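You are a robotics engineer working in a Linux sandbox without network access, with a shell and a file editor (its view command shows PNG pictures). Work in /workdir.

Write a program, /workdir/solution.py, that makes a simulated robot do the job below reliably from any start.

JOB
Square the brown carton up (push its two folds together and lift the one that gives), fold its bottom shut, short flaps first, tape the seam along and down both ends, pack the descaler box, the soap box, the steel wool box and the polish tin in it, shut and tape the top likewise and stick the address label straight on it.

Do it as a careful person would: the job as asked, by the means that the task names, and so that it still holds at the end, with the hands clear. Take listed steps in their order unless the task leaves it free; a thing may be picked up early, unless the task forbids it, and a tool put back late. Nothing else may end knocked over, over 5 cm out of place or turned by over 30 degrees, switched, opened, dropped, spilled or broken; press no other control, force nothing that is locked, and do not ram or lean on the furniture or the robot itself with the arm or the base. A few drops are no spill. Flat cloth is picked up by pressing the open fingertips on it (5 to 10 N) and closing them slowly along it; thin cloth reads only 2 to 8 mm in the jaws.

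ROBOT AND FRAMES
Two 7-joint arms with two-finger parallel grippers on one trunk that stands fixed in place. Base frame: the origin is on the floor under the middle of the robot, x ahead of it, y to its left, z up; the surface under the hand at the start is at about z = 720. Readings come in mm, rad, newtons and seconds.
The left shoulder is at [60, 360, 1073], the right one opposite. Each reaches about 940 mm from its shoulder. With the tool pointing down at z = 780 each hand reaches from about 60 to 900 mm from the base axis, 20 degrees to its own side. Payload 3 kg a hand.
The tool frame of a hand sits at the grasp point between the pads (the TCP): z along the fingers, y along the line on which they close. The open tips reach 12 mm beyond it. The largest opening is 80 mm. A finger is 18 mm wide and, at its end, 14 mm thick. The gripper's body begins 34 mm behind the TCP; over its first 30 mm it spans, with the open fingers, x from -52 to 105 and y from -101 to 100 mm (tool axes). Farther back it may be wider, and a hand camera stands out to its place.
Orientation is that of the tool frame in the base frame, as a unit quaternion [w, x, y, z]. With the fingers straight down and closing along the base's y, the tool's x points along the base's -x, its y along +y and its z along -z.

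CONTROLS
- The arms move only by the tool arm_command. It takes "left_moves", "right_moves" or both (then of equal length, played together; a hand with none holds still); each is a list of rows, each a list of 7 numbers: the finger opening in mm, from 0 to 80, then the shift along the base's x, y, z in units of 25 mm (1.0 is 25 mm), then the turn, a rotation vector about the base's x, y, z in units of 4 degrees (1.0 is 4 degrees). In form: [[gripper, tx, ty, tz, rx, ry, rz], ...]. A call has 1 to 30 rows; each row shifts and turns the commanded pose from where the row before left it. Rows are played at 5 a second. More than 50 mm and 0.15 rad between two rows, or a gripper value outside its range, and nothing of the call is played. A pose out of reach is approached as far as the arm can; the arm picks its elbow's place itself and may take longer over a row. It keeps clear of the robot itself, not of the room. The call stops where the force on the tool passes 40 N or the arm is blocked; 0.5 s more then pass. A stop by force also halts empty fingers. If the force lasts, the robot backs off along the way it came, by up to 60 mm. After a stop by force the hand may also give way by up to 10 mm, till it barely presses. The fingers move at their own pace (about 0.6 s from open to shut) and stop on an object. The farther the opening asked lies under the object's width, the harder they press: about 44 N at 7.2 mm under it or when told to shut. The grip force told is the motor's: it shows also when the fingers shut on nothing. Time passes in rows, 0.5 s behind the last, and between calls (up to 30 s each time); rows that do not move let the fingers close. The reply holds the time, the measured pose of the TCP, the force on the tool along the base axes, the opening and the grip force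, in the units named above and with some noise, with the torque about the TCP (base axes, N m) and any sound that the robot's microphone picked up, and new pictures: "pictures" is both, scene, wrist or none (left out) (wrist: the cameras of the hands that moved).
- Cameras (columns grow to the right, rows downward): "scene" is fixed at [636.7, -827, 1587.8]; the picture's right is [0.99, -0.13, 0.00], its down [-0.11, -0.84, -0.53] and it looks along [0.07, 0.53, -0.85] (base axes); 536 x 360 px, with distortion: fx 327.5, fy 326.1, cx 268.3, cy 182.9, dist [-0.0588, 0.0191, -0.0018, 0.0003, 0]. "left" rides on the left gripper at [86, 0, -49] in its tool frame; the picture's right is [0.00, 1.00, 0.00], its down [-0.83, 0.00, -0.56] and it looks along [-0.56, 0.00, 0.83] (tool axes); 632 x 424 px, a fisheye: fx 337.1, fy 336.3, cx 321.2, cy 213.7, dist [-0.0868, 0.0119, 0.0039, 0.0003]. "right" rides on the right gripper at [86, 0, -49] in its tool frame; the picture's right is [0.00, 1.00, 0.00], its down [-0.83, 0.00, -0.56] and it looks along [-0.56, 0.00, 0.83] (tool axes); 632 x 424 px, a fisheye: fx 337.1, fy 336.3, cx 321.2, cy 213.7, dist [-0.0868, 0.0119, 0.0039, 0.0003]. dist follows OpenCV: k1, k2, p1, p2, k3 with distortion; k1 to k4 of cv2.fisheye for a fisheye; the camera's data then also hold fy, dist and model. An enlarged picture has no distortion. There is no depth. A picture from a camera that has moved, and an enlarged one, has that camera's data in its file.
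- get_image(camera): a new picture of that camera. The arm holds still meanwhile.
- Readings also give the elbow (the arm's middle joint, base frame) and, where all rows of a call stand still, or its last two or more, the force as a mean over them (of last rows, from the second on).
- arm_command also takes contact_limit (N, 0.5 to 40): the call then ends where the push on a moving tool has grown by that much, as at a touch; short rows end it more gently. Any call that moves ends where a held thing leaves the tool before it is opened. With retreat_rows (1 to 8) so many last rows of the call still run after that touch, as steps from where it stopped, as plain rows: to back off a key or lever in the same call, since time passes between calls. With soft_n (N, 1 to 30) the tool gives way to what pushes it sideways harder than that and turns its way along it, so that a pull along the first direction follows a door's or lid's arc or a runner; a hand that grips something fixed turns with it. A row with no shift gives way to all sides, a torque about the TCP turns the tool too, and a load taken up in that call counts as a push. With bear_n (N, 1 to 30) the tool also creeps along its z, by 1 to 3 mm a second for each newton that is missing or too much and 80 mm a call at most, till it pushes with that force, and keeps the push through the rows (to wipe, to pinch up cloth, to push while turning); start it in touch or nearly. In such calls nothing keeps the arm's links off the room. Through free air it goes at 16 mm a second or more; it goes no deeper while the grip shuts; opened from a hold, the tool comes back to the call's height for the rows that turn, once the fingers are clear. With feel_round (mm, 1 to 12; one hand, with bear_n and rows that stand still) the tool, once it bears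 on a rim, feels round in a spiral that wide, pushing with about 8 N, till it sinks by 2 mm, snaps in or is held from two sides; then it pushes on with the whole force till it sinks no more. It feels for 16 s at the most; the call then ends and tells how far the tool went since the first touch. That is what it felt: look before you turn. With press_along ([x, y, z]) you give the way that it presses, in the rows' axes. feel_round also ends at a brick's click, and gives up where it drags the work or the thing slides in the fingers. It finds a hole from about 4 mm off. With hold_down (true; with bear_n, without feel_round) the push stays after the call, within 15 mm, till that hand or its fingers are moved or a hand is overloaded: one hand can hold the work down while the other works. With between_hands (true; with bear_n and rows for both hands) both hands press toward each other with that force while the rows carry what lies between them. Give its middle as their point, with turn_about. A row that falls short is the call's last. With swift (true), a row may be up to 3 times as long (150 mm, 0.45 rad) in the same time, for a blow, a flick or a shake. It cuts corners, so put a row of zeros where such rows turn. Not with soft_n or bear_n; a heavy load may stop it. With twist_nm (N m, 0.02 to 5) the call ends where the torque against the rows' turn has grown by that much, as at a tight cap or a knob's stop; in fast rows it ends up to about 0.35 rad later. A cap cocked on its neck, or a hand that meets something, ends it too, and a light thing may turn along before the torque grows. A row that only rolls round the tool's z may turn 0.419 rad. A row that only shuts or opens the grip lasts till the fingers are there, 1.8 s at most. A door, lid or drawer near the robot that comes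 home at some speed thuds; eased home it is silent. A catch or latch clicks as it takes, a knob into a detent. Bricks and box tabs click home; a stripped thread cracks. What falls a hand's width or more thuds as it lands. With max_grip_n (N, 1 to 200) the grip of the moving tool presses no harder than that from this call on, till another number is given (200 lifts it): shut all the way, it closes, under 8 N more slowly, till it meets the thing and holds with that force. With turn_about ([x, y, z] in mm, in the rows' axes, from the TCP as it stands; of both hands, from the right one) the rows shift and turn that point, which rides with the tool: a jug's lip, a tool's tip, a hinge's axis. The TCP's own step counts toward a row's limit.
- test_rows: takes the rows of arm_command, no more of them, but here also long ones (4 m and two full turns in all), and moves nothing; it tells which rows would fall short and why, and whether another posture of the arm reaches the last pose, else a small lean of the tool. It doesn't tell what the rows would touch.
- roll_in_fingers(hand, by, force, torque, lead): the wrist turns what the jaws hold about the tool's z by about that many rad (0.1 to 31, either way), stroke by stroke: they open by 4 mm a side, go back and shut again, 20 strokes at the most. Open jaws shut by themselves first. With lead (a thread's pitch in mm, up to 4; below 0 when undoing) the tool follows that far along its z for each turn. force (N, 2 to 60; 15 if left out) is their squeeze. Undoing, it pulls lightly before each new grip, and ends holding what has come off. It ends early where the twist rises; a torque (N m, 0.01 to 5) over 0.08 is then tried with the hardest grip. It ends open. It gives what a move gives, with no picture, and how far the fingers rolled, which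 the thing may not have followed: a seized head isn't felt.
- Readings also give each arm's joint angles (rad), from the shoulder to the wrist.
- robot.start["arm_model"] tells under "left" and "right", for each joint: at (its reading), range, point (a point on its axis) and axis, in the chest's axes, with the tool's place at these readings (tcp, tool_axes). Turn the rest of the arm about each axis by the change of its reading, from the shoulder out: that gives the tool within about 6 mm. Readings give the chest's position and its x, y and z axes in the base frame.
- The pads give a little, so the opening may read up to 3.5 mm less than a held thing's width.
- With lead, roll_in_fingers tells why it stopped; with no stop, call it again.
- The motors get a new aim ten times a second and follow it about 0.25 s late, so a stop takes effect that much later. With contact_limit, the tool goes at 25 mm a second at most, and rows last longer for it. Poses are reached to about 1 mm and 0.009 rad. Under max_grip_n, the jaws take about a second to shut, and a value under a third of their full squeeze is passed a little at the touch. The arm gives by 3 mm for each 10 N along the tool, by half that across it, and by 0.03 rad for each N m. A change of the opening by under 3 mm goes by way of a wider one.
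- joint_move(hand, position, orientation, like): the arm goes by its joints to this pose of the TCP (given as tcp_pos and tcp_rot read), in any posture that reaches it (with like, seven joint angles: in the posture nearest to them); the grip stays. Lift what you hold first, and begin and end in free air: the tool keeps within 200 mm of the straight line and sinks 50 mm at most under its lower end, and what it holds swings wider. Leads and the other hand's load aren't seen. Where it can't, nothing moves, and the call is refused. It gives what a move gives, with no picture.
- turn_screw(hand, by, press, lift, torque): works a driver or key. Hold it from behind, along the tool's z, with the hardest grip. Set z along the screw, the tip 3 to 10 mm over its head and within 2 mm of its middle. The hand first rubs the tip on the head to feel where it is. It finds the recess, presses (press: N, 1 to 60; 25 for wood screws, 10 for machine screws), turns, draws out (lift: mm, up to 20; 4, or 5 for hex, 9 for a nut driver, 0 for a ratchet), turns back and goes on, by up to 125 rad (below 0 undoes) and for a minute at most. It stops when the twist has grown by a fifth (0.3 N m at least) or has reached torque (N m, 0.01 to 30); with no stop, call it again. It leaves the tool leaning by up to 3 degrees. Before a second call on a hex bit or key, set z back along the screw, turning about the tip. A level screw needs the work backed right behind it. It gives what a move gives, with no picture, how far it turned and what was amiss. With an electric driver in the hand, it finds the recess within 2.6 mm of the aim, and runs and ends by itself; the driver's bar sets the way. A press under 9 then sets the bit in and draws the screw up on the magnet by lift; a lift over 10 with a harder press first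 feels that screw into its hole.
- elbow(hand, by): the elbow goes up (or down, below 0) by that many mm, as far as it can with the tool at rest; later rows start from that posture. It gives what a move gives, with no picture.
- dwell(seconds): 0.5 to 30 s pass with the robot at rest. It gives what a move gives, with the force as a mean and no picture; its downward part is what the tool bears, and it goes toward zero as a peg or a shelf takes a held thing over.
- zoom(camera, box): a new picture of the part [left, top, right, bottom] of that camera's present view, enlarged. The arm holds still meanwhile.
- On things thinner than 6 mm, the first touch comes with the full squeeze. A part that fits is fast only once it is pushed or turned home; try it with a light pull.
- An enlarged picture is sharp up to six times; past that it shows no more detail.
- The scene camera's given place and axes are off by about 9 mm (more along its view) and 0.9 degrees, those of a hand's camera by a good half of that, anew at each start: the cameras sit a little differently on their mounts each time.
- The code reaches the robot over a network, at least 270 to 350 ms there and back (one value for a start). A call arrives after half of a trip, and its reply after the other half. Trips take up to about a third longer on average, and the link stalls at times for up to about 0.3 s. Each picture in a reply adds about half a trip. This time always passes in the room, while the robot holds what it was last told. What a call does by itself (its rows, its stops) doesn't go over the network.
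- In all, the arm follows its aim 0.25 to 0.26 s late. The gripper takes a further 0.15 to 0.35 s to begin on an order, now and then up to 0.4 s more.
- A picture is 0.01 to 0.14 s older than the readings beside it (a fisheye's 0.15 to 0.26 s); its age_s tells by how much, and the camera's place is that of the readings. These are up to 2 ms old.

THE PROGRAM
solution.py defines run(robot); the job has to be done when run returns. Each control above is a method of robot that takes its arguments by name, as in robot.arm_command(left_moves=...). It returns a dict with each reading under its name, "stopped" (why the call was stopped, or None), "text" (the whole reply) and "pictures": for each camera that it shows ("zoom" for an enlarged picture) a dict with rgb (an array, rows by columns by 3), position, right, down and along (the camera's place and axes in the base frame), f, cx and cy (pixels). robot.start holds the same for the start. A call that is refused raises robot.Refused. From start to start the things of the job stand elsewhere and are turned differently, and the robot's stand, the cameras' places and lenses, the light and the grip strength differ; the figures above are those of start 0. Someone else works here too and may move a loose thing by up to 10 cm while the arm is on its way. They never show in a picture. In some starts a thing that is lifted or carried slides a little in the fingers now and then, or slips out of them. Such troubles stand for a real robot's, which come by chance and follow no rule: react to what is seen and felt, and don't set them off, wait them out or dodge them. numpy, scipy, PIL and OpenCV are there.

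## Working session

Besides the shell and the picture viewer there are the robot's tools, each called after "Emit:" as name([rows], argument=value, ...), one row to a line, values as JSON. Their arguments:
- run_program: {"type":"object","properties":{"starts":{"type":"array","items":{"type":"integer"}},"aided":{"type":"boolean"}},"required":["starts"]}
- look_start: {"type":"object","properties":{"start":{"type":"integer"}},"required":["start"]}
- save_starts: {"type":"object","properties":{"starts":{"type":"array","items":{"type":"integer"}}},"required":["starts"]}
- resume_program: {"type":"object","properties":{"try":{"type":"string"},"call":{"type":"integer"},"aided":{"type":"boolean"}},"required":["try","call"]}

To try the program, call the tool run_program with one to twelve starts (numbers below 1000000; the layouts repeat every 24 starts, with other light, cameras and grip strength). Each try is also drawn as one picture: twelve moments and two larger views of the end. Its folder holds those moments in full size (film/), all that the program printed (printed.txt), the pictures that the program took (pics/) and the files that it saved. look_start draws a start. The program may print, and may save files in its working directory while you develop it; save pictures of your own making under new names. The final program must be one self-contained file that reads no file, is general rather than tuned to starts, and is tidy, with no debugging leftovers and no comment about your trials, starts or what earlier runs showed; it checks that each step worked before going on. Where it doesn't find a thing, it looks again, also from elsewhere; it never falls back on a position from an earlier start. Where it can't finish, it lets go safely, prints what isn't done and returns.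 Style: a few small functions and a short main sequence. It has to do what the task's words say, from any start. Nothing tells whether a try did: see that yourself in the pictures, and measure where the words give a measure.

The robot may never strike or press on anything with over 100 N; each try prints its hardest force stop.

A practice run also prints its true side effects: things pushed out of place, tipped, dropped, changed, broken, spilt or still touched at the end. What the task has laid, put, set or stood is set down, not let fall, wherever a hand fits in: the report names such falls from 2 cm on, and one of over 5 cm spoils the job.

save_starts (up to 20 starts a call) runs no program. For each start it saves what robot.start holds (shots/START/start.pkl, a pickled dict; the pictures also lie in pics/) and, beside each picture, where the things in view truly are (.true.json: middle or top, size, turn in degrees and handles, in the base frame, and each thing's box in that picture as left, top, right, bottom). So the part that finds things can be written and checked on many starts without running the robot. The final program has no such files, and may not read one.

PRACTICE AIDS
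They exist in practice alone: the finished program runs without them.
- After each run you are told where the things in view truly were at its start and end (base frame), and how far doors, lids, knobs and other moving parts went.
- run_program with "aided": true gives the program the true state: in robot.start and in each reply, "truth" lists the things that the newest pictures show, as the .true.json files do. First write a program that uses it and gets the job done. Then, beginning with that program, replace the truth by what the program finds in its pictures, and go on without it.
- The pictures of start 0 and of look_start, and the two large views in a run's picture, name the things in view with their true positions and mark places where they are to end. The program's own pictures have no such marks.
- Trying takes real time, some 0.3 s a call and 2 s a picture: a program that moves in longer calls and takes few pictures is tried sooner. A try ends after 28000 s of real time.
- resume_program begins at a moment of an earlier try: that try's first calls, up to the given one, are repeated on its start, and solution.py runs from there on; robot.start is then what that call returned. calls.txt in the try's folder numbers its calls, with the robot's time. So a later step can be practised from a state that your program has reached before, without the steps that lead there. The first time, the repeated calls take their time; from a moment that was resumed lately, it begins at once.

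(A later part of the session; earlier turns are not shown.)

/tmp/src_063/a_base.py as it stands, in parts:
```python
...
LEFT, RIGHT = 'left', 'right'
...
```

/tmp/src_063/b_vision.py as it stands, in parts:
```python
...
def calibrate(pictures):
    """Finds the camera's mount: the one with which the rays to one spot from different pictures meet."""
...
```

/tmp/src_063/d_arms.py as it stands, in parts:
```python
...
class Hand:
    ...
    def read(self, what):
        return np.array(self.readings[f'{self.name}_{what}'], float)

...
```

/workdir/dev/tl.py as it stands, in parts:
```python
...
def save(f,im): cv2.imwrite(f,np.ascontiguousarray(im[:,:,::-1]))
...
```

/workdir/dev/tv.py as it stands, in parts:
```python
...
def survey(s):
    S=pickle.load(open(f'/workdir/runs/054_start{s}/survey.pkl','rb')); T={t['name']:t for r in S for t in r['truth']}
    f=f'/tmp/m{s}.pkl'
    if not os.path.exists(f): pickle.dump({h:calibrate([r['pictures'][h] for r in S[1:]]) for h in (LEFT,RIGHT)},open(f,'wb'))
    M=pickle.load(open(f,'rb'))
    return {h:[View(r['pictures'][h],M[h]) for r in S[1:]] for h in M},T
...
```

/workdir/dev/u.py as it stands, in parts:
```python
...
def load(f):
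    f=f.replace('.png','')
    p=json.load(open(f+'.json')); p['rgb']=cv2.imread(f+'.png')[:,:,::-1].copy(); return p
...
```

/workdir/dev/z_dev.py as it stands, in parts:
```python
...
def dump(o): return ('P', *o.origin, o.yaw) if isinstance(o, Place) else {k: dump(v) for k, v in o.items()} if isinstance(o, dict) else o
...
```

```bash
cd /workdir && cat src/i_label* src/y_main*; cat dev/z_dev.py dev/tl.py dev/an.sh dev/lg.sh dev/mk.sh
```

```text
# ---------------------------------------------------------------- the label

def label_pinch(frame, x, y, z, pitch, swing, gap=0):
    """The pose with the fingertips at a point, pointing ahead and down and swung sideways in the label's plane."""
    axes = frame.axes @ tool(vec(cos(pitch), 0, -sin(pitch)), -Y) @ rot(Y, -swing)
    return frame(x, y, z) - 12 * axes[:, 2], axes, gap


def brightness(view, label):
    return np.nanmedian(view.colours(patch(label, (-20, 45), (-28, 28), 0)))


def peel_label(left, right, room):
    """Pinches the label's free end and peels it off the feeder, which then shows dark."""
    room.label = label = find_label(right, room.label, 15, 8)
    before = brightness(right.view, label)
    room.swing = next((a for a in (0, 8, 16) if right.reaches(*label_pinch(label, -30, 10, 15, 40, a)[:2])), 24)

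    def tip(x, z, gap=0):
        return label_pinch(label, x, 0, z, 40, room.swing, gap)
    right.move(vec(660, -220, 1040), DOWN, 40)
    right.jump(vec(700, -200, 1000), tip(0, 0)[1], [0.3, 0.88, -0.02, 1.4, -1.42, 0.36, 0.18])
    right.follow([tip(-103, 90, 40), tip(-83, 6, 40)], tail=2)
    right.move(*tip(-43, 4, 40), step=8, tail=2)
    right.follow([tip(-43 + 5 * t, 4 + 11.5 * t, 40 - 40 * t) for t in np.arange(1, 9) / 8], tail=5, max_grip_n=200)
    right.follow([tip(-48, 30), tip(-68, 70)], step=6, brushing=True)
    right.move(*tip(-108, 140), step=15, tail=1, brushing=True)
    if brightness(right.look(), label) < 0.6 * before:
        return True
    right.release(40)
    right.go_home(vec(660, -220, 1040))
    return False


def lay_label(right, room):
    """Lets the label's hanging end down on the left top flap and lays the rest of it behind."""
    def tip(x, z, pitch, gap=0):
        return label_pinch(room.carton, x, 42, z + 6.5, pitch, room.swing, gap)
    right.follow([tip(0, 150, 50), tip(-5, 110, 50)], step=25, tail=2, brushing=True)
    right.follow([tip(-5, 85, 50), tip(-20, 65, 52), tip(-33, 45, 55), tip(-40, 25, 55)], step=6, tail=2, brushing=True)
    right.follow([tip(-40, 25, 55, gap) for gap in (4, 8, 12)], tail=3, brushing=True)
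    right.follow([tip(-80, 24, 55, 12), tip(-95, 60, 55, 12)], step=4, brushing=True)
    right.move(*tip(-60, 200, 55, 12))
    right.go_home(room.carton(0, 0, 240))


def find_laid_label(right, box):
    poses = [overhead(*box(dx, dy, 200), box.yaw - 90, 20) for dx, dy in ((0, 20), (-40, -20), (30, 40))]
    return seek(right, 'the label on the carton', LABEL, Place(*box(0, 42, 0)[:2], box.yaw, box.origin[2] + 7), 25, 12, 0.4, poses)


def stick_label(left, right, room):
    left.go_home(vec(480, 260, 1080))
    attempt('the label does not come off the feeder', peel_label, left, right, room)
    lay_label(right, room)
    label = find_laid_label(right, room.carton)
    for x in (44, 15, -15, -44):
        right.move(label(x, 0, 28), label.axes @ DOWN, 30, tail=1)
        right.touch(-26 * Z, 7, 3)
        right.shift(18 * Z)
    right.shift(100 * Z)
    box = find_shut(right, room.carton)
    if abs(find_laid_label(right, box).yaw - box.yaw) > 8:
        raise Failed('the label is not straight')


# ---------------------------------------------------------------- the job

STEPS = (('square the carton up', square_up), ('fold the bottom shut', shut_bottom), ('tape the bottom', tape_seam),
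         ('turn the carton over', turn_over), ('pack the goods', pack_goods), ('fold the top shut', shut_top),
         ('tape the top', tape_seam), ('stick the label on', stick_label))


def run(robot):
    left, right = Hand(robot, LEFT), Hand(robot, RIGHT)
    to_do = list(STEPS)
    try:
        calibrate_cameras(left, right)
        room = Room(left, right)
        while to_do:
            to_do[0][1](left, right, room)
            del to_do[0]
    except (Failed, robot.Refused) as trouble:
        print(f'Stopped: {trouble}. Not done:', ', '.join(what for what, _ in to_do))
        for hand in (right, left):
            with contextlib.suppress(Failed, robot.Refused):
                hand.withdraw()


# ======== development only
import pickle, sys, time, traceback
np.set_printoptions(precision=1, suppress=True, linewidth=220)
LOG = open('log.txt', 'w', buffering=1)
def log(*a): print(*a, file=LOG)
class Spy:
    def __init__(s, robot):
        s.r, s.start, s.Refused, s.n, s.truth, s.fresh, s.looks = robot, robot.start, robot.Refused, 0, {}, {}, []
        s.aided = 'truth' in robot.start
    def __getattr__(s, name):
        def call(**k):
            st = [f for f in traceback.extract_stack() if f.filename.endswith('solution.py')]
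            where = [f for f in st if f.name not in ('call', 'play', 'follow', 'move', 'shift', 'run', 'job', 'touch', 'bear', 'grip', 'jump', 'wait', 'look', 'rise', '<lambda>', 'attempt', 'spied', 'seek', 'scene', 'release', 'go_home', 'job', '<genexpr>')]
            tag = '/'.join(f.name for f in where[-2:]) + (':%d' % where[-1].lineno if where else '')
            try: r = getattr(s.r, name)(**k)
            except Exception as e: log('REFUSED', tag, name, e); raise
            s.n += 1
            if r.get('pictures') and 'truth' in r: s.fresh = {t['name']: t for t in r['truth']}; s.truth.update(s.fresh)
            hs = [h for h in (LEFT, RIGHT) if h + '_moves' in k or k.get('hand') == h]
            ex = [t for t in r['text'].split('\n') if t and not t.startswith(('clock', 'left_', 'right_', 'chest', 'stopped')) and 'so far' not in t and 'allow a turn' not in t and 'picture' not in t.lower()]
            o = ' '.join(f"{h[0]}{np.round(r[h+'_tcp_pos']).astype(int).tolist()} F{np.round(r[h+'_contact_force']).astype(int).tolist()} M{np.round(r[h+'_moment'],1).tolist()} g{r[h+'_opening']}" + (f" q{np.round(r[h+'_joint angles'],1).tolist()}" if name == 'joint_move' or ex else '') for h in hs).replace(', ', ',')
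            stop = r.get('stopped') and ('touch' if 'as was asked' in r['stopped'] else 'STOP ' + r['stopped'][11:100])
            if name != 'get_image' or 'heard' in r['text']: log(s.n, '%.0fs' % r.get('clock', 0), tag, 'J' if name == 'joint_move' else 'B' if 'bear_n' in k else '', o, stop or '', 'TXT %s' % [e[:170] for e in ex] if ex else '')
            s.last = r
            return r
        return call
    def scene(s):
        if not s.aided: return {}
        T = dict(s.fresh); s.get_image(camera='scene'); T.update(s.fresh); return T
def brief(T):
    c = T.get('brown carton')
    o = {n[13:].replace(' flap', '').replace('bottom', 'B').replace('top', 'T').replace(' ', ''): round(t['now']) for n, t in T.items() if 'now' in t and 'carton' in n and abs(t['now']) > 2 and ('wall' not in n or 'back' in n)}
    return f"{c and (c['centre'], c['yaw'], c['tilt'])} {o}"
def true_box(T, z):
    c = T['brown carton']; skew = T.get('brown carton back wall', {'now': 92})['now'] - 90
    up = z < 850
    p = vec(*c['centre']) + rot(Z, c['yaw']) @ vec(1.5 * skew, -86.5 if up else 86.5, 0)
    return Place(p[0], p[1], c['yaw'], z, 1)
def show(p): return f'({p.origin[0]:.1f},{p.origin[1]:.1f}/{p.yaw:.1f} s{p.score:.2f})'
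def diff(p, q, per=360): return f'ERR({p.origin[0]-q.origin[0]:.1f},{p.origin[1]-q.origin[1]:.1f}/{wrap(p.yaw-q.yaw,per):.1f})'
_look = Hand.look
def look(self, *a):
    v = _look(self, *a); S.view = (S.n, self.name, self.mount, v.picture); S.truth_at_look = dict(S.fresh); return v
Hand.look = look
def keep(name, T, a):
    S.looks.append((name, getattr(S, 'view', None), T, [x for x in a if isinstance(x, (dict, str)) and 'Place' not in repr(x)], [(*x.origin, x.yaw) for x in a if isinstance(x, Place)])); pickle.dump(S.looks, open('looks.pkl', 'wb'))
def spy(name, after, scene=True):
    f = globals()[name]
    def spied(*a, **k):
        miss = None
        try: r = f(*a, **k)
        except Failed as e: log('   MISS', name, e); r = None; miss = e
        T = S.scene() if scene else dict(S.fresh); keep(name, T, a)
        try: r2 = after(r, T, *a)
        except KeyError as e: r2 = None; S.aided and log('   no truth', name, e)
        if r2 is not None: log('   OVERRIDDEN'); return r2
        if miss: raise miss
        return r
    globals()[name] = spied
def judge(r, t, per=360):
    if r: log('      ', diff(r, t, per))
    return t if not r or np.linalg.norm((r.origin - t.origin)[:2]) > 9 or abs(wrap(r.yaw - t.yaw, per)) > 5 else None
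def _flat(r, T, *a):
    log('   flat', r and (show(r[0]), r[1]), brief(T)); c = T['brown carton']; r and judge(r[0], Place(*c['centre'][:2], c['yaw'] + 90))
def _lying(r, T, *a):
    log('   lying', r and show(r), brief(T)); c = T['brown carton']; return judge(r, Place(*c['centre'][:2], c['yaw'] + 90))
def _gun(r, T, *a):
    log('   gun', r and show(r)); c = T['blue tape gun']; judge(r, Place(*c['centre'][:2], c['yaw']))
def _label(r, T, *a):
    c = T.get('address label'); log('   label', r and show(r), c and (c['centre'], c['yaw'], c['tilt'], c['foot_top_z'])); c = T['address label']
    return judge(r, Place(*c['centre'][:2], c['yaw'] + 90, c['centre'][2]))
def _state(r, T, *a): log('   state', r if isinstance(r, (bool, np.bool_)) else '', brief(T), [(n, T[n]['centre'], T[n].get('yaw'), T[n].get('tilt')) for n in ('blue tape gun',) if n in T])
def _open(r, T, right, guess, angles, *a):
    log('   box', r and (show(r[0]), [float(v) for v in r[1].values()][:2]), brief(T))
    t = true_box(T, guess.origin[2]); up = guess.origin[2] < 850; k = 'top' if up else 'bottom'
    A = {fl: T.get(f'brown carton {n} {k} flap', {'now': angles[fl]})['now'] for fl, n in ((FAR, 'right'), (NEAR, 'left'))}
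    if judge(r and r[0], t) or max(abs(r[1][f] - A[f]) for f in A) > 12: return t, {**angles, **A}
def _shut(r, T, right, guess):
    log('   shut', r and show(r), brief(T)); return judge(r, true_box(T, guess.origin[2]))
def _goods(r, T, *a):
    room = next(x for x in a if isinstance(x, Room)); b = room.carton
    log('   goods', r if r is None else np.round(r).tolist(), [(n[:4], np.round(b.local(vec(*T[n]['centre']))).tolist(), T[n].get('yaw'), T[n].get('tilt')) for n in GOODS if n in T and abs(b.local(vec(*T[n]['centre']))[1]) < 100])
def _plan(r, T, *a):
    if r: h, spot = r; log('   plan', a[3], h.hand.name, h.turn, h.height, np.round(h.axes[:, 2], 2).tolist(), spot and show(spot))
def _picked(r, T, room, name, hold):
    p, R = hold.hand.pose(); t = T[name]; log('   in hand', r, R.T @ (vec(*t['centre']) - p), t['tilt'], 'want', hold.axes.T @ (vec(0, 0, GOODS[name][0][2] / 2) - hold.tip) + (0, 0, 12))
_fg = Room.find_good
def find_good(self, view, name):
    r = _fg(self, view, name); t = S.fresh.get(name); keep('good', dict(S.fresh), [name])
    log('   good', name, r and show(r), r and t and diff(r, Place(*t['centre'][:2], t['yaw'] if 'box' in name else 0), 180)); return r
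Room.find_good = find_good
_st = shows_tape
def shows_tape(v, b): r = _st(v, b); log('   shows tape', r); return r
_br = brightness
def brightness(v, l): r = _br(v, l); log('   brightness', r); return r
_hd = Gun.handle_depths
def handle_depths(self):
    r = _hd(self); keep('held', dict(S.fresh), []); p, R = self.hand.pose(); t = S.fresh.get('blue tape gun'); log('   gun in hand', r, t and DOWN @ R.T @ (vec(*t['centre']) - p) + GUN_GRIP); return r
Gun.handle_depths = handle_depths
for n, f, sc in (('find_flat', _flat, 0), ('find_gun', _gun, 0), ('find_lying', _lying, 1), ('find_label', _label, 0), ('find_laid_label', _label, 1), ('find_open', _open, 1), ('find_shut', _shut, 1), ('take_over', _state, 1),
                 ('lay_tape', _state, 1), ('look_in', _goods, 0), ('plan_pick', _plan, 0), ('pick', _picked, 1)): spy(n, f, sc)
def dump(o): return ('P', *o.origin, o.yaw) if isinstance(o, Place) else {k: dump(v) for k, v in o.items()} if isinstance(o, dict) else o
def undump(o): return Place(o[1], o[2], o[4], o[3]) if isinstance(o, tuple) and o[0] == 'P' else {k: undump(v) for k, v in o.items()} if isinstance(o, dict) else o
def marked(k, what, step):
    def job(left, right, room):
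        S.room = (left, right, room); log('=====', k, what, 'after call', S.n)
        pickle.dump((S.n, dump(room.__dict__), [(h.mount, h.aim, h.gap, h.load) for h in (left, right)]), open(f'state{k}.pkl', 'wb')); step(left, right, room)
    return what, job
STEPS = tuple(marked(k, *s) for k, s in enumerate(STEPS))
def resumed(robot, folder, k):
    global S
    S = Spy(robot); left, right = Hand(S, LEFT), Hand(S, RIGHT); room = Room.__new__(Room)
    S.n, d, hs = pickle.load(open(f'/workdir/runs/{folder}/state{k}.pkl', 'rb')); room.__dict__ = undump(d)
    for h, v in zip((left, right), hs): h.mount, h.aim, h.gap, h.load = v
    return left, right, room
_run = run
def run(robot):
    global S
    S = Spy(robot)
    try: _run(S)
    except Exception: log(traceback.format_exc()); print(traceback.format_exc()[-100:])
    try:
        if S.aided and getattr(S, 'room', None) and S.room[2].carton.origin[2] == UPRIGHT:
            _, right, room = S.room; b = room.carton; right.rise(1050)
            for at, h in (((-215, 0, 130), -90), ((0, 0, 250), -90), ((180, -20, 110), -130)): right.look(*overhead(*b(*at), h, 0)); keep('inspect', {}, [])
            right.move(*overhead(600, -600, 1080))
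    except Exception: log(traceback.format_exc())
    try: log('END', S.n, brief(S.scene()))
    except Exception: pass
import sys,glob,pickle,json,os,time
exec(''.join(open(f).read() for f in sorted(glob.glob('/workdir/src/[a-i]_*.py'))))
np.set_printoptions(precision=1,suppress=True,linewidth=200)
def looks(run):
    "yields (name, view, truth, args, places, file)"
    L=pickle.load(open(f'/workdir/runs/{run}/looks.pkl','rb'))
    files=sorted(glob.glob(f'/workdir/runs/{run}/pics/*.png'),key=lambda f:int(os.path.basename(f).split('_')[0]))
    for name,v,T,a,pl in L:
        if v is None: continue
        n,h,m=v[:3]
        if len(v)>3: yield name,View(v[3],m),T,a,pl,n
def save(f,im): cv2.imwrite(f,np.ascontiguousarray(im[:,:,::-1]))
def draw(v,lines,place,col=(255,0,255),im=None):
    im=v.rgb.copy() if im is None else im
    for a,b in lines:
        for t in np.linspace(0,1,max(2,int(np.linalg.norm(vec(*a)-vec(*b))/8))):
            u=v.project(place(*(vec(*a)*(1-t)+vec(*b)*t))); 
            if 0<=u[0]<im.shape[1]-1 and 0<=u[1]<im.shape[0]-1: im[int(round(u[1])),int(round(u[0]))]=col
    return im
#!/bin/sh
# anomalies in runs
for r in "$@"; do echo "#### $r"; grep -E "STOP|OVERR|MISS|leant|out of reach|REFUSED|Traceback|thud|shows tape False|back_off:|=====" /workdir/runs/$r/log.txt | grep -v "crease_short.*held thing" | sed -e 's/ M\[[^]]*\]//g' -e 's/ q\[[^]]*\]//g' -e 's/  */ /g' -e "s/'//g" -e 's/approached as far as the arm can//' -e 's/===== \(.\) .* after call/=\1@/' -e 's/; the commanded.*TXT/ TXT/' | cut -c1-190 | awk '/^=/{printf "%s ",$0;n=1;next}{if(n)print "";n=0;print}END{print ""}'; done
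#!/bin/sh
# lg.sh run from to : compact log
sed -n "${2:-1},${3:-9999}p" /workdir/runs/$1/log.txt | sed -e 's/ M\[[^]]*\]//g' -e 's/ q\[[^]]*\]//g' -e 's/  */ /g' -e "s/'//g" | cut -c1-${4:-170}
#!/bin/sh
# mk.sh [final]
cd /workdir
if [ "$1" = final ]; then cat src/[a-y]_*.py > solution.py; else cat src/[a-y]_*.py dev/z_dev.py $1 > solution.py; fi
python3 -m pyflakes solution.py 2>/dev/null; python3 -c "import runpy,os; os.chdir('/tmp'); runpy.run_path('/workdir/solution.py')"; wc -l solution.py
```

```bash
cd /workdir && sh dev/an.sh 063_start8 063_start4 063_start12 063_start16; grep -B2 OVERRIDDEN runs/063_start12/log.txt runs/063_start16/log.txt | cut -c1-250; sed -n 1,60p runs/063_start8/log.txt | cut -c1-200
```

```text
#### 063_start8
=0@ 19 =1@ 80 
 OVERRIDDEN
 OVERRIDDEN
 OVERRIDDEN
 OVERRIDDEN
=2@ 130 =3@ 176 
 OVERRIDDEN
=4@ 198 
 OVERRIDDEN
 OVERRIDDEN
 OVERRIDDEN
 OVERRIDDEN
 OVERRIDDEN
 OVERRIDDEN
289 719s pack_goods/push_to_far_end:1231 r[650,-304,1031] F[0,0,-1] g0.0 TXT [right hand out of reach, : row 9 (row 9: joint 7 at its end (1 is at the shoulder); short by 2.0 mm and 0.07 rad
293 730s pack_goods/back_off:393 J r[560,-315,1080] F[0,0,-1] g12.0 
 OVERRIDDEN
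 OVERRIDDEN
300 749s pack_goods/push_to_far_end:1231 r[648,-306,1031] F[0,0,0] g0.0 TXT [right hand out of reach, : row 9 (row 9: joint 7 at its end (1 is at the shoulder); short by 2.0 mm and 0.07 rad)
304 759s pack_goods/back_off:393 J r[560,-317,1080] F[1,0,0] g11.9 
 OVERRIDDEN
 OVERRIDDEN
 OVERRIDDEN
 OVERRIDDEN
 OVERRIDDEN
=5@ 391 
 OVERRIDDEN
 OVERRIDDEN
 OVERRIDDEN
 OVERRIDDEN
=6@ 436 
 OVERRIDDEN
 OVERRIDDEN
=7@ 482 
 OVERRIDDEN

#### 063_start4
=0@ 19 
34 87s make_square/push_folds:633 l[614,-214,734] F[-1,4,2] g14.5 r[604,-641,740] F[0,-1,1] g0.0 STOP row 2 (left hand): the force on the tool passed its limit at 42 N (the readings are from
38 96s square_up/back_off:393 J r[560,-641,1080] F[1,-1,0] g11.9 
47 115s make_square/push_folds:633 l[620,-219,735] F[0,15,2] g0.1 r[612,-646,737] F[-1,-15,0] g0.0 TXT [left hand out of reach, : row 2 (row 2: the arm is stretched; short by 4.0 mm and 0.0 
51 124s square_up/back_off:393 J r[560,-637,1080] F[-1,0,0] g12.3 

#### 063_start12
=0@ 19 
 OVERRIDDEN
=1@ 72 =2@ 123 =3@ 169 =4@ 191 =5@ 291 
 OVERRIDDEN
=6@ 337 
385 936s lay_tape/take_gun:923 r[649,-660,866] F[-2,0,2] g0.0 STOP row 9 (right hand): the held thing left the tool; the commanded pose is now the measured 
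 MISS lay_tape stopped in row 9 (right hand): the held thing left the tool; the commanded pose is now the measured one
390 943s tape_seam/back_off:393 J r[561,-660,1080] F[1,0,0] g12.2 
=7@ 436 
#### 063_start16
=0@ 21 =1@ 74 =2@ 125 =3@ 171 =4@ 193 =5@ 307 
 OVERRIDDEN
=6@ 353 =7@ 399 
runs/063_start12/log.txt-   lying (653.8,-370.6/2.2 s0.38) ([652.0, -361.0, 722.0], -88.0, 0) {'backwall': 92}
runs/063_start12/log.txt-       ERR(1.8,-9.6/0.2)
runs/063_start12/log.txt:   OVERRIDDEN
--
runs/063_start12/log.txt-   box ('(633.2,-313.8/-1.7 s0.48)', [0.0, 81.0]) ([631.0, -227.0, 772.0], -2.0, 90) {'leftT': 10, 'backwall': 92, 'backB': 90, 'frontB': 90, 'rightB': 90}
runs/063_start12/log.txt-       ERR(1.9,-0.2/0.3)
runs/063_start12/log.txt:   OVERRIDDEN
--
runs/063_start16/log.txt-   box ('(627.6,-311.4/-1.0 s0.50)', [0.0, 114.0]) ([625.0, -226.0, 772.0], -1.0, 90) {'leftT': 12, 'backwall': 92, 'backB': 90, 'frontB': 90, 'rightB': 90}
runs/063_start16/log.txt-       ERR(1.0,1.1/-0.0)
runs/063_start16/log.txt:   OVERRIDDEN
1 1s calibrate_cameras:509  l[594,175,1069] F[0,0,0] M[0.0,0.0,-0.0] g79.9 r[561,-413,1066] F[0,0,1] M[0.0,0.0,0.0] g80.1  
2 3s calibrate_cameras:512  l[640,59,1100] F[0,-1,0] M[0.0,0.0,0.0] g79.9 r[640,-350,1100] F[-1,0,1] M[-0.0,-0.0,-0.0] g80.1  
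3 6s calibrate_cameras:512  l[599,200,1031] F[0,0,0] M[0.0,0.0,0.0] g79.9 r[620,-600,1100] F[0,0,0] M[0.0,-0.0,0.0] g80.1  
4 10s calibrate_cameras:512  l[701,131,1049] F[0,0,0] M[0.0,-0.0,0.0] g79.9 r[699,-421,1050] F[0,0,0] M[0.0,-0.0,0.0] g80.1  
5 14s calibrate_cameras:512  l[660,60,1000] F[0,0,0] M[-0.0,-0.0,-0.0] g79.9 r[641,-420,999] F[-1,0,1] M[-0.0,0.0,0.0] g80.1  
6 18s calibrate_cameras:512  l[680,100,1049] F[0,0,1] M[0.0,0.0,0.0] g79.9 r[699,-329,1050] F[0,0,0] M[-0.0,0.0,0.0] g80.1  
7 25s __init__/find_gun:521  r[619,-631,1080] F[0,1,1] M[0.0,-0.0,-0.0] g80.1  
   gun (731.0,-682.4/27.2 s0.64)
       ERR(8.0,-0.4/1.2)
9 29s __init__/find_flat:586  r[620,-375,1101] F[-1,0,0] M[-0.0,0.0,0.0] g80.1  
   flat ('(685.6,-273.6/23.5 s0.41)', 2) ([684.0, -276.0, 722.0], -67.0, 0) {'backwall': 178}
       ERR(1.6,2.4/0.5)
11 37s __init__:538  l[641,60,1100] F[0,0,-1] M[-0.0,0.0,0.0] g79.9  
13 40s __init__/find_goods:568  l[600,-1,1040] F[-1,0,0] M[0.0,0.0,-0.0] g79.9  
   good soap box (625.0,82.8/-4.6 s0.00) ERR(0.0,-1.2/0.4)
   good steel wool box (728.0,-17.6/-4.0 s0.00) ERR(1.0,-0.6/1.0)
   good polish tin (619.0,-9.6/-0.0 s0.00) ERR(2.0,-1.6/0.0)
   good descaler box (735.6,75.4/-4.4 s0.00) ERR(1.6,0.4/0.6)
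15 43s __init__:543  l[640,62,1100] F[0,0,0] M[-0.0,0.0,0.0] g79.9  
17 46s __init__/find_label:528  l[680,79,1020] F[0,1,0] M[0.0,-0.0,-0.0] g79.9  
   label (865.6,67.0/1.0 s0.85) ([864.0, 68.0, 795.0], -89.0, 0, [794.0, 796.0])
       ERR(1.6,-1.0/0.0)
19 50s __init__/park:578  l[480,259,1080] F[0,-1,0] M[0.0,0.0,-0.0] g79.9  
===== 0 square the carton up after call 19
20 53s make_square/draw_near:609  r[767,-461,795] F[0,1,1] M[-0.0,-0.0,0.0] g70.2  
21 54s make_square/draw_near:610  r[768,-462,752] F[0,0,1] M[0.0,0.0,-0.0] g70.2  
22 57s make_square/draw_near:611 B r[768,-462,743] F[-4,1,9] M[0.1,0.1,0.0] g70.3  
23 60s make_square/draw_near:612 B r[600,-454,743] F[3,1,9] M[0.1,-0.1,0.0] g69.7  
24 62s make_square/draw_near:613  r[597,-455,808] F[0,0,-1] M[-0.0,0.0,0.0] g70.2  
25 65s draw_near/find_flat:586  r[617,-340,1095] F[0,0,0] M[0.0,0.0,-0.0] g80.2  
   flat ('(681.3,-270.3/-14.0 s0.40)', 2) ([679.0, -274.0, 722.0], -105.0, 0) {'backwall': 178}
       ERR(2.3,3.7/1.0)
27 73s make_square/draw_near:609  r[692,-221,798] F[0,1,0] M[0.0,-0.0,0.0] g70.1  
28 74s make_square/draw_near:610  r[692,-221,753] F[-1,0,0] M[0.0,-0.1,0.0] g70.1  
29 76s make_square/draw_near:611 B r[693,-221,742] F[-3,0,8] M[-0.1,-0.0,-0.1] g69.6  
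30 79s make_square/draw_near:612 B r[602,-198,742] F[3,-1,7] M[-0.1,-0.0,0.1] g69.8  
31 80s make_square/draw_near:613  r[600,-197,807] F[0,0,-1] M[0.0,0.0,-0.0] g69.9  
32 84s draw_near/find_flat:586  r[618,-338,1096] F[0,0,-1] M[0.0,0.0,0.0] g80.1  
   flat ('(608.9,-246.7/2.8 s0.42)', 2) ([608.0, -249.0, 722.0], -88.0, 0) {'backwall': 178}
       ERR(0.9,2.3/0.8)
34 88s make_square/draw_near:609  r[613,-331,796] F[-1,0,-1] M[-0.0,-0.0,0.0] g70.2  
35 90s make_square/draw_near:610  r[614,-331,752] F[0,-1,0] M[-0.0,0.0,-0.0] g70.2  
36 92s make_square/draw_near:611 B r[614,-331,746] F[-1,-1,9] M[0.0,0.1,0.0] g70.2  
37 93s make_square/draw_near:612 B r[610,-335,746] F[3,2,8] M[0.0,0.2,-0.0] g69.5  
38 94s make_square/draw_near:613  r[608,-336,812] F[0,0,-1] M[0.0,0.0,-0.0] g70.0  
39 98s draw_near/find_flat:586  r[617,-335,1097] F[1,1,0] M[0.0,-0.0,-0.0] g79.6  
   flat ('(606.0,-249.7/1.9 s0.40)', 2) ([605.0, -252.0, 722.0], -89.0, 0) {'backwall': 178}
       ERR(1.0,2.3/0.9)
41 103s make_square/push_folds:624  l[604,-115,861] F[0,1,0] M[0.0,-0.0,0.0] g0.0 r[616,-564,861] F[-1,0,-1] M[-0.0,0.0,0.0] g0.0  
42 105s make_square/push_folds:624  l[603,-116,746] F[0,0,0] M[-0.0,0.0,0.0] g0.0 r[615,-563,747] F[0,0,0] M[-0.0,0.0,0.0] g0.0  
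43 107s make_square/push_folds:624  l[600,-115,735] F[-1,0,0] M[-0.0,-0.0,0.0] g0.0 r[617,-564,737] F[0,-1,1] M[-0.0,0.0,0.0] g0.0  
44 108s make_square/push_folds:626  l[601,-130,734] F[-1,-1,0] M[-0.0,0.0,0.0] g0.0  
45 110s make_square/push_folds:627  r[617,-553,737] F[-1,0,0] M[0.0,0.0,-0.0] g0.0 touch 
46 113s make_square/push_folds:633  l[604,-127,735] F[-2,14,4] M[0.1,0.0,-0.0] g0.0 r[616,-554,738] F[0,-13,-1] M[-0.1,-0.0,-0.0] g0.0  
47 115s make_square/push_folds:633  l[606,-128,735] F[-4,28,8] M[0.2,0.1,-0.1] g0.0 r[615,-555,740] F[1,-29,1] M[-0.2,0.0,-0.0] g0.0  
48 117s make_square/push_folds:633  l[607,-128,735] F[-5,32,8] M[0.3,0.1,-0.2] g0.0 r[615,-555,741] F[0,-32,0] M[-0.2,0.0,-0.0] g0.0  
49 118s make_square/push_folds:633  l[608,-128,735] F[-4,36,9] M[0.3,0.1,-0.2] g0.0 r[615,-555,741] F[1,-36,0] M[-0.3,0.1,-0.0] g0.0  
50 122s make_square/push_folds:638  r[616,-553,758] F[0,-35,4] M[-0.3,0.0,-0.1] g0.0  
51 128s make_square/push_folds:639  r[615,-505,859] F[1,-10,1] M[0.0,-0.0,0.0] g0.0  
52 137s make_square/push_folds:640    
```

```bash
cd /workdir && cat dev/t_cal.py; ls runs | tail -30; ls runs/063_start8 runs/063_start8/pics | head -40; nproc; free -g
```

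```text
import sys,pickle,time
exec(open('/workdir/src/a_base.py').read()+open('/workdir/src/b_vision.py').read())
np.set_printoptions(precision=2,suppress=True,linewidth=200)
for s in (0,1,2,3,4,6,8,9,11,12,14,17):
    S=pickle.load(open(f'/workdir/runs/054_start{s}/survey.pkl','rb'))
    for h in (RIGHT,LEFT):
        P=[r['pictures'][h] for r in S[1:]]; t=time.time(); m,n=calibrate(P); dt=time.time()-t
        m2,n2=calibrate([P[i] for i in (0,2,4)]+[S[0]['pictures'][h]])
        print(s,h[0],m,n,'|',m2-m,n2,'%.1fs'%dt)
057_start0
057_start17
057_start3
057_start9
058_start0
058_start12
058_start3
058_start9
059_start100
059_start101
059_start102
059_start103
059_start104
059_start105
059_start106
059_start3
060_start103
060_start106
060_start21
060_start3
061_start103
061_start12
062_start12
062_start3
062_start4
062_start9
063_start12
063_start16
063_start4
063_start8
runs/063_start8:
calls.txt
film
film.png
log.txt
looks.pkl
pics
printed.txt
solution.py
state0.pkl
state1.pkl
state2.pkl
state3.pkl
state4.pkl
state5.pkl
state6.pkl
state7.pkl

runs/063_start8/pics:
000_left.json
000_left.png
000_right.json
000_right.png
000_scene.json
000_scene.png
002_left.json
002_left.png
002_right.json
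002_right.png
003_left.json
003_left.png
003_right.json
003_right.png
005_left.json
005_left.png
005_right.json
005_right.png
006_left.json
006_left.png
006_right.json
2
               total        used        free      shared  buff/cache   available
Mem:               3           0           3           0           0           3
Swap:              0           0           0
```

```bash
cd /workdir && grep -h ERR runs/063_start8/log.txt | tr -s ' ' | cut -c1-80 | tr '\n' ' '; echo; ls runs/063_start8/pics | grep png | head -30 | tr '\n' ' '; cat runs/063_start8/pics/002_right.json; python3 - <<'E'
import pickle,glob,numpy as np
np.set_printoptions(precision=2,suppress=True)
for f in sorted(glob.glob('/workdir/runs/06*/state0.pkl')):
    n,d,hs=pickle.load(open(f,'rb')); print(f.split('/')[-2],hs[0][0],hs[1][0])
E
```

```text
 ERR(8.0,-0.4/1.2)  ERR(1.6,2.4/0.5)  good soap box (625.0,82.8/-4.6 s0.00) ERR(0.0,-1.2/0.4)  good steel wool box (728.0,-17.6/-4.0 s0.00) ERR(1.0,-0.6/1.0)  good polish tin (619.0,-9.6/-0.0 s0.00) ERR(2.0,-1.6/0.0)  good descaler box (735.6,75.4/-4.4 s0.00) ERR(1.6,0.4/0.6)  ERR(1.6,-1.0/0.0)  ERR(2.3,3.7/1.0)  ERR(0.9,2.3/0.8)  ERR(1.0,2.3/0.9)  ERR(2.2,-3.7/0.5)  ERR(-0.2,-0.7/-0.3)  ERR(3.3,-7.9/-1.4)  ERR(3.5,-10.7/-0.1)  OVERRIDDEN  ERR(-1.1,-1.4/0.7)  OVERRIDDEN  ERR(-3.0,-11.4/-0.2)  OVERRIDDEN  ERR(-1.2,-10.4/-0.1)  OVERRIDDEN  ERR(2.8,-7.6/-0.3)  ERR(8.0,1.2/1.1)  ERR(-1.6,-2.0/-0.1)  ERR(6.9,-10.8/0.2)  OVERRIDDEN  good polish tin (619.0,-10.0/-0.0 s0.00) ERR(2.0,-2.0/0.0)  ERR(7.2,-3.4/0.6)  ERR(6.8,-3.0/0.5)  ERR(6.8,-11.4/0.3)  OVERRIDDEN  ERR(7.0,-0.4/0.3)  good soap box (629.0,84.6/-4.6 s0.00) ERR(4.0,0.6/0.4)  good steel wool box (733.6,-17.6/-4.0 s0.00) ERR(6.6,-0.6/1.0)  good polish tin (625.6,-11.0/0.0 s0.00) ERR(7.6,-2.0/0.0)  good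 descaler box (741.6,76.4/-3.9 s0.00) ERR(7.6,1.4/1.1)  good polish tin (619.6,-11.0/0.0 s0.00) ERR(1.6,-2.0/0.0)  ERR(8.0,-2.4/0.5)  ERR(7.1,-11.0/0.7)  OVERRIDDEN  good steel wool box (729.6,-18.1/-4.0 s0.00) ERR(2.6,-1.1/1.0)  ERR(8.4,2.4/2.0)  ERR(9.4,-0.6/0.5)  OVERRIDDEN  ERR(10.0,9.4/0.7)  OVERRIDDEN  ERR(6.6,8.8/0.3)  OVERRIDDEN  ERR(6.4,-11.4/0.5)  OVERRIDDEN  ERR(6.6,8.4/0.5)  OVERRIDDEN  ERR(9.6,-11.0/1.1)  OVERRIDDEN  ERR(7.0,8.0/0.5)  OVERRIDDEN  ERR(5.4,-11.4/0.5)  OVERRIDDEN  good soap box (629.4,81.1/-4.6 s0.00) ERR(4.4,-2.9/0.4)  good soap box (621.6,38.9/-4.6 s0.00) ERR(3.6,-1.1/0.4)  ERR(7.4,-1.0/1.1)  ERR(6.4,-0.6/0.6)  good descaler box (816.0,59.3/88.2 s0.00) ERR(82.0,-15.7/-86.8)  ERR(6.8,-0.6/0.5)  ERR(5.8,-11.2/0.5)  OVERRIDDEN  good descaler box (741.0,76.5/-3.9 s0.00) ERR(7.0,1.5/1.1)  good descaler box (817.0,60.5/90.3 s0.00) ERR(83.0,-14.5/-84.7)  ERR(7.0,8.0/0.3)  OVERRIDDEN  ERR(6.0,-11.4/0.5)  OVERRIDDEN  good descaler box (741.4,76.9/-4.2 s0.00) ERR(7.4,1.9/0.8)  good descaler box (742.0,72.1/-4.4 s0.00) ERR(8.0,-2.9/0.6)  ERR(8.0,3.0/2.0)  ERR(6.4,-0.4/0.5)  ERR(6.0,-11.0/0.3)  OVERRIDDEN  ERR(-1.4,-11.0/0.3)  OVERRIDDEN  ERR(5.4,-11.5/-0.1)  OVERRIDDEN  ERR(4.0,-11.4/0.0)  OVERRIDDEN  ERR(7.6,1.0/1.1)  ERR(2.1,-8.9/1.1)  OVERRIDDEN  ERR(8.6,0.6/0.9)  ERR(3.0,-8.6/0.6)  OVERRIDDEN  ERR(8.2,2.0/0.4)  ERR(-0.6,-4.6/0.0)  ERR(3.0,-9.6/0.7)  OVERRIDDEN  ERR(-0.4,-5.2/0.0) 
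000_left.png 000_right.png 000_scene.png 002_left.png 002_right.png 003_left.png 003_right.png 005_left.png 005_right.png 006_left.png 006_right.png 008_left.png 008_right.png 011_right.png 013_right.png 016_left.png 018_left.png 021_left.png 023_left.png 034_right.png 043_right.png 052_right.png 075_right.png 092_left.png 094_scene.png 105_right.png 106_scene.png 113_right.png 114_scene.png 124_right.png {"position": [569.8, -349.8, 1169.4], "right": [0.0039, 1.0, 0.0007], "down": [0.9451, -0.004, 0.3269], "along": [0.3269, -0.0006, -0.9451], "f": 337.1, "cx": 321.2, "cy": 213.7, "fy": 336.3, "dist": [-0.0868, 0.0119, 0.0039, 0.0003], "model": "fisheye", "age_s": 0.24}062_start12 [ 1.99  2.56 -1.36  0.27  0.27  0.03] [-2.75  0.26  7.52  0.04 -0.   -0.14]
062_start3 [-1.42  5.25  6.23  0.19  0.51 -0.16] [ 0.26 -2.66  1.96 -0.08  0.23  0.17]
062_start4 [-3.15  2.28 -2.9  -0.36 -0.13 -0.33] [ 2.45  0.68 -0.11 -0.58 -0.23 -0.36]
062_start9 [-5.65  1.57 -3.3   0.24  0.47 -0.27] [ 1.56  2.57 -0.54 -0.46 -0.08 -0.27]
063_start12 [ 1.67  2.55 -1.16  0.26  0.33  0.08] [-3.03  0.36  7.5   0.03  0.   -0.14]
063_start16 [-4.57  1.36 10.25  0.09  0.21 -0.32] [ 1.95 -6.49  1.69 -0.29 -0.16  0.44]
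063_start4 [-2.9   3.11 -3.23 -0.28 -0.13 -0.44] [ 2.53  1.22 -0.36 -0.53 -0.24 -0.38]
063_start8 [ 2.74  5.12 -6.44  0.03  0.1  -0.25] [ -3.66   5.09 -11.15   0.5    0.55  -0.74]
```

```bash
cd /workdir && cat > dev/t_cal2.py <<'E'
exec(open('/workdir/dev/tl.py').read())
np.set_printoptions(precision=2,suppress=True,linewidth=200)
def pic(f):
    p=json.load(open(f[:-3]+'json')); p={k:(np.array(v) if isinstance(v,list) else v) for k,v in p.items()}; p['rgb']=cv2.imread(f)[:,:,::-1].copy(); return p
def cal_pics(run,h): return [pic(f) for f in sorted(glob.glob(f'/workdir/runs/{run}/pics/*_{h}.png'))[1:6]]
if __name__=='__main__':
    P=cal_pics('063_start8','right')
    print([p['age_s'] for p in P], calibrate(P))
    for k in range(5): print(k, calibrate(P[:k]+P[k+1:]))
    save('/tmp/a.png',np.vstack([np.hstack([p['rgb'] for p in P[:3]]),np.hstack([p['rgb'] for p in P[3:]]+[P[0]['rgb']*0])]))
E
python3 dev/t_cal2.py
```

```text
[0.24, 0.228, 0.243, 0.249, 0.241] [ -3.66   5.09 -11.15   0.5    0.55  -0.74]
0 [-2.82  1.01 -5.83  0.65  0.35 -0.54]
1 [ -2.43   6.72 -12.04   0.49   0.27  -0.27]
2 [-0.91  2.67 -9.14  0.47  0.16 -0.89]
3 [ -3.29   2.66 -13.17   0.29   0.56  -0.84]
4 [-2.59  4.45 -7.86  0.57  0.53 -0.73]
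```

View /tmp/a.png

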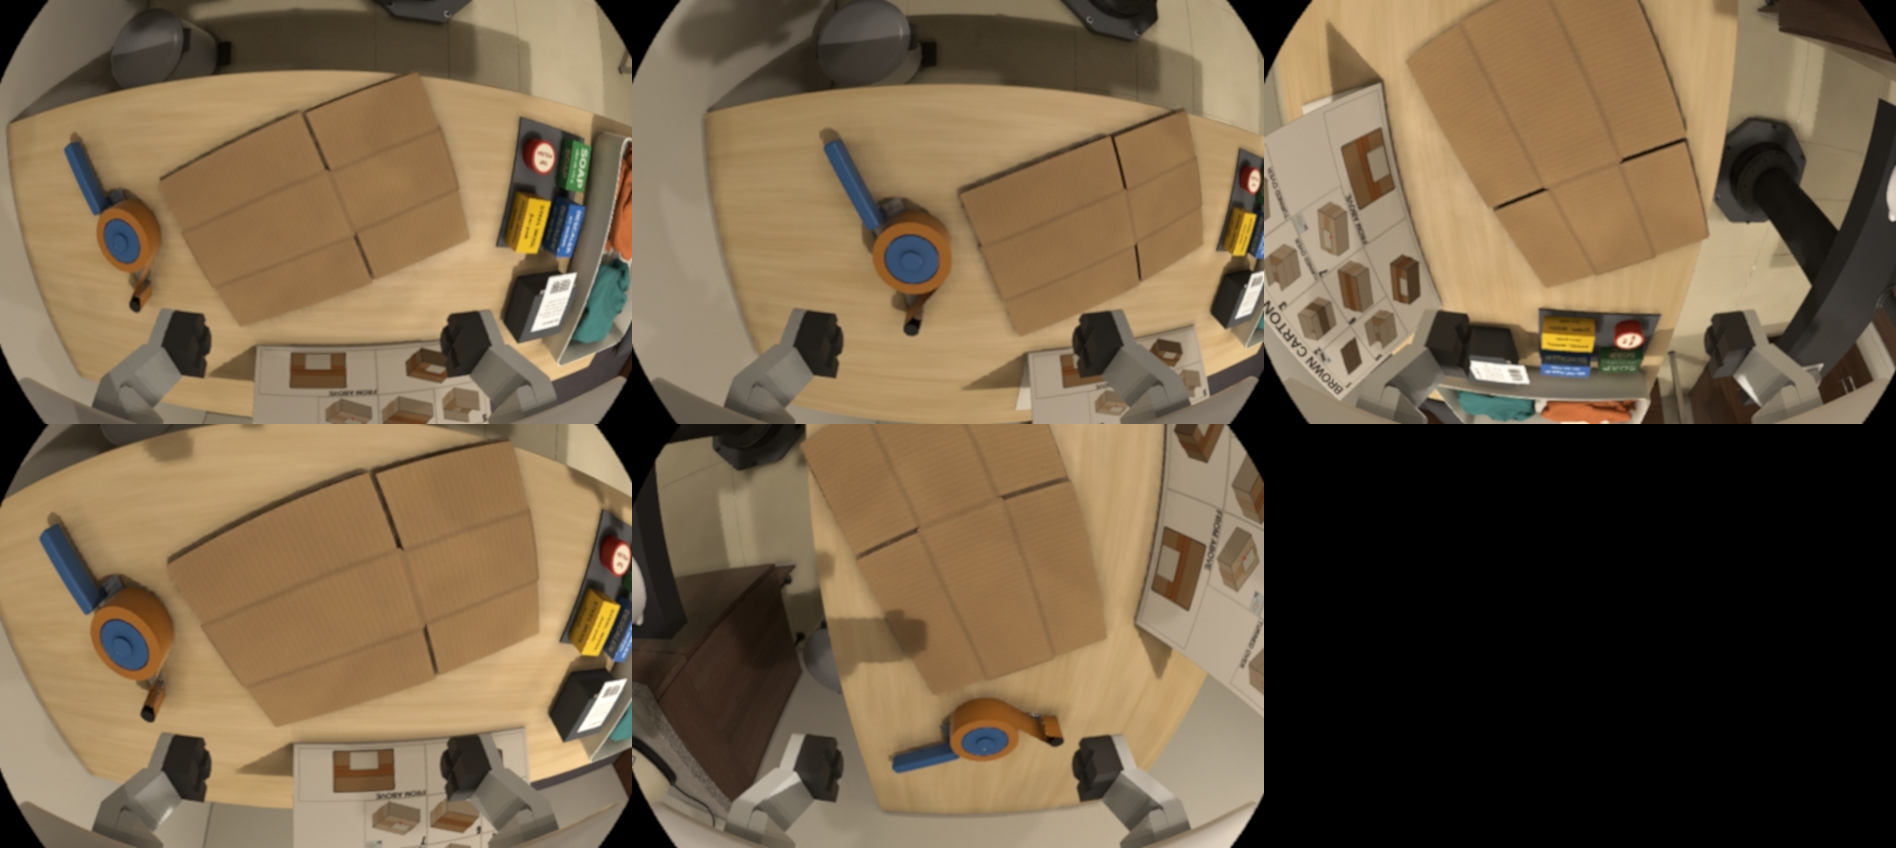

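```bash
cd /workdir && cat > dev/t_cal3.py <<'E'
__name__='x'; exec(open('/workdir/dev/t_cal2.py').read())
D={}
for s in (0,1,2,3,4,6,8,9,11,12,14,17):
    S=pickle.load(open(f'/workdir/runs/054_start{s}/survey.pkl','rb'))
    for h in (RIGHT,LEFT): D[f'054_{s}{h[0]}']=[r['pictures'][h] for r in S[1:]]
for run in [f'059_start{s}' for s in range(100,107)]+['060_start21','063_start8','063_start16','063_start12','063_start4','062_start9','062_start3','058_start0','057_start17']:
    for h in (RIGHT,LEFT): D[run.replace('start','')+h[0]]=cal_pics(run,h)
M={k:calibrate(P) for k,P in D.items()}
pickle.dump((D,M),open('/tmp/cal.pkl','wb'))
ims=[]
for k in list(D)[24:]:
    m=np.max([p['rgb'] for p in D[k]],0)[280:410,130:520].copy(); cv2.putText(m,k,(150,120),0,0.5,(255,0,0)); ims.append(m)
save('/tmp/a.png',np.vstack([np.hstack(ims[i:i+4]) for i in range(0,len(ims),4)]))
for k in D: print(k,M[k],D[k][0]['f'],D[k][0]['cx'],D[k][0]['cy'])
E
python3 dev/t_cal3.py
```

```text
Traceback (most recent call last):
  File "/workdir/dev/t_cal3.py", line 12, in <module>
    m=np.max([p['rgb'] for p in D[k]],0)[280:410,130:520].copy(); cv2.putText(m,k,(150,120),0,0.5,(255,0,0)); ims.append(m)
      ~~~~~~^^^^^^^^^^^^^^^^^^^^^^^^^^^^
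ValueError: zero-size array to reduction operation maximum which has no identity
```

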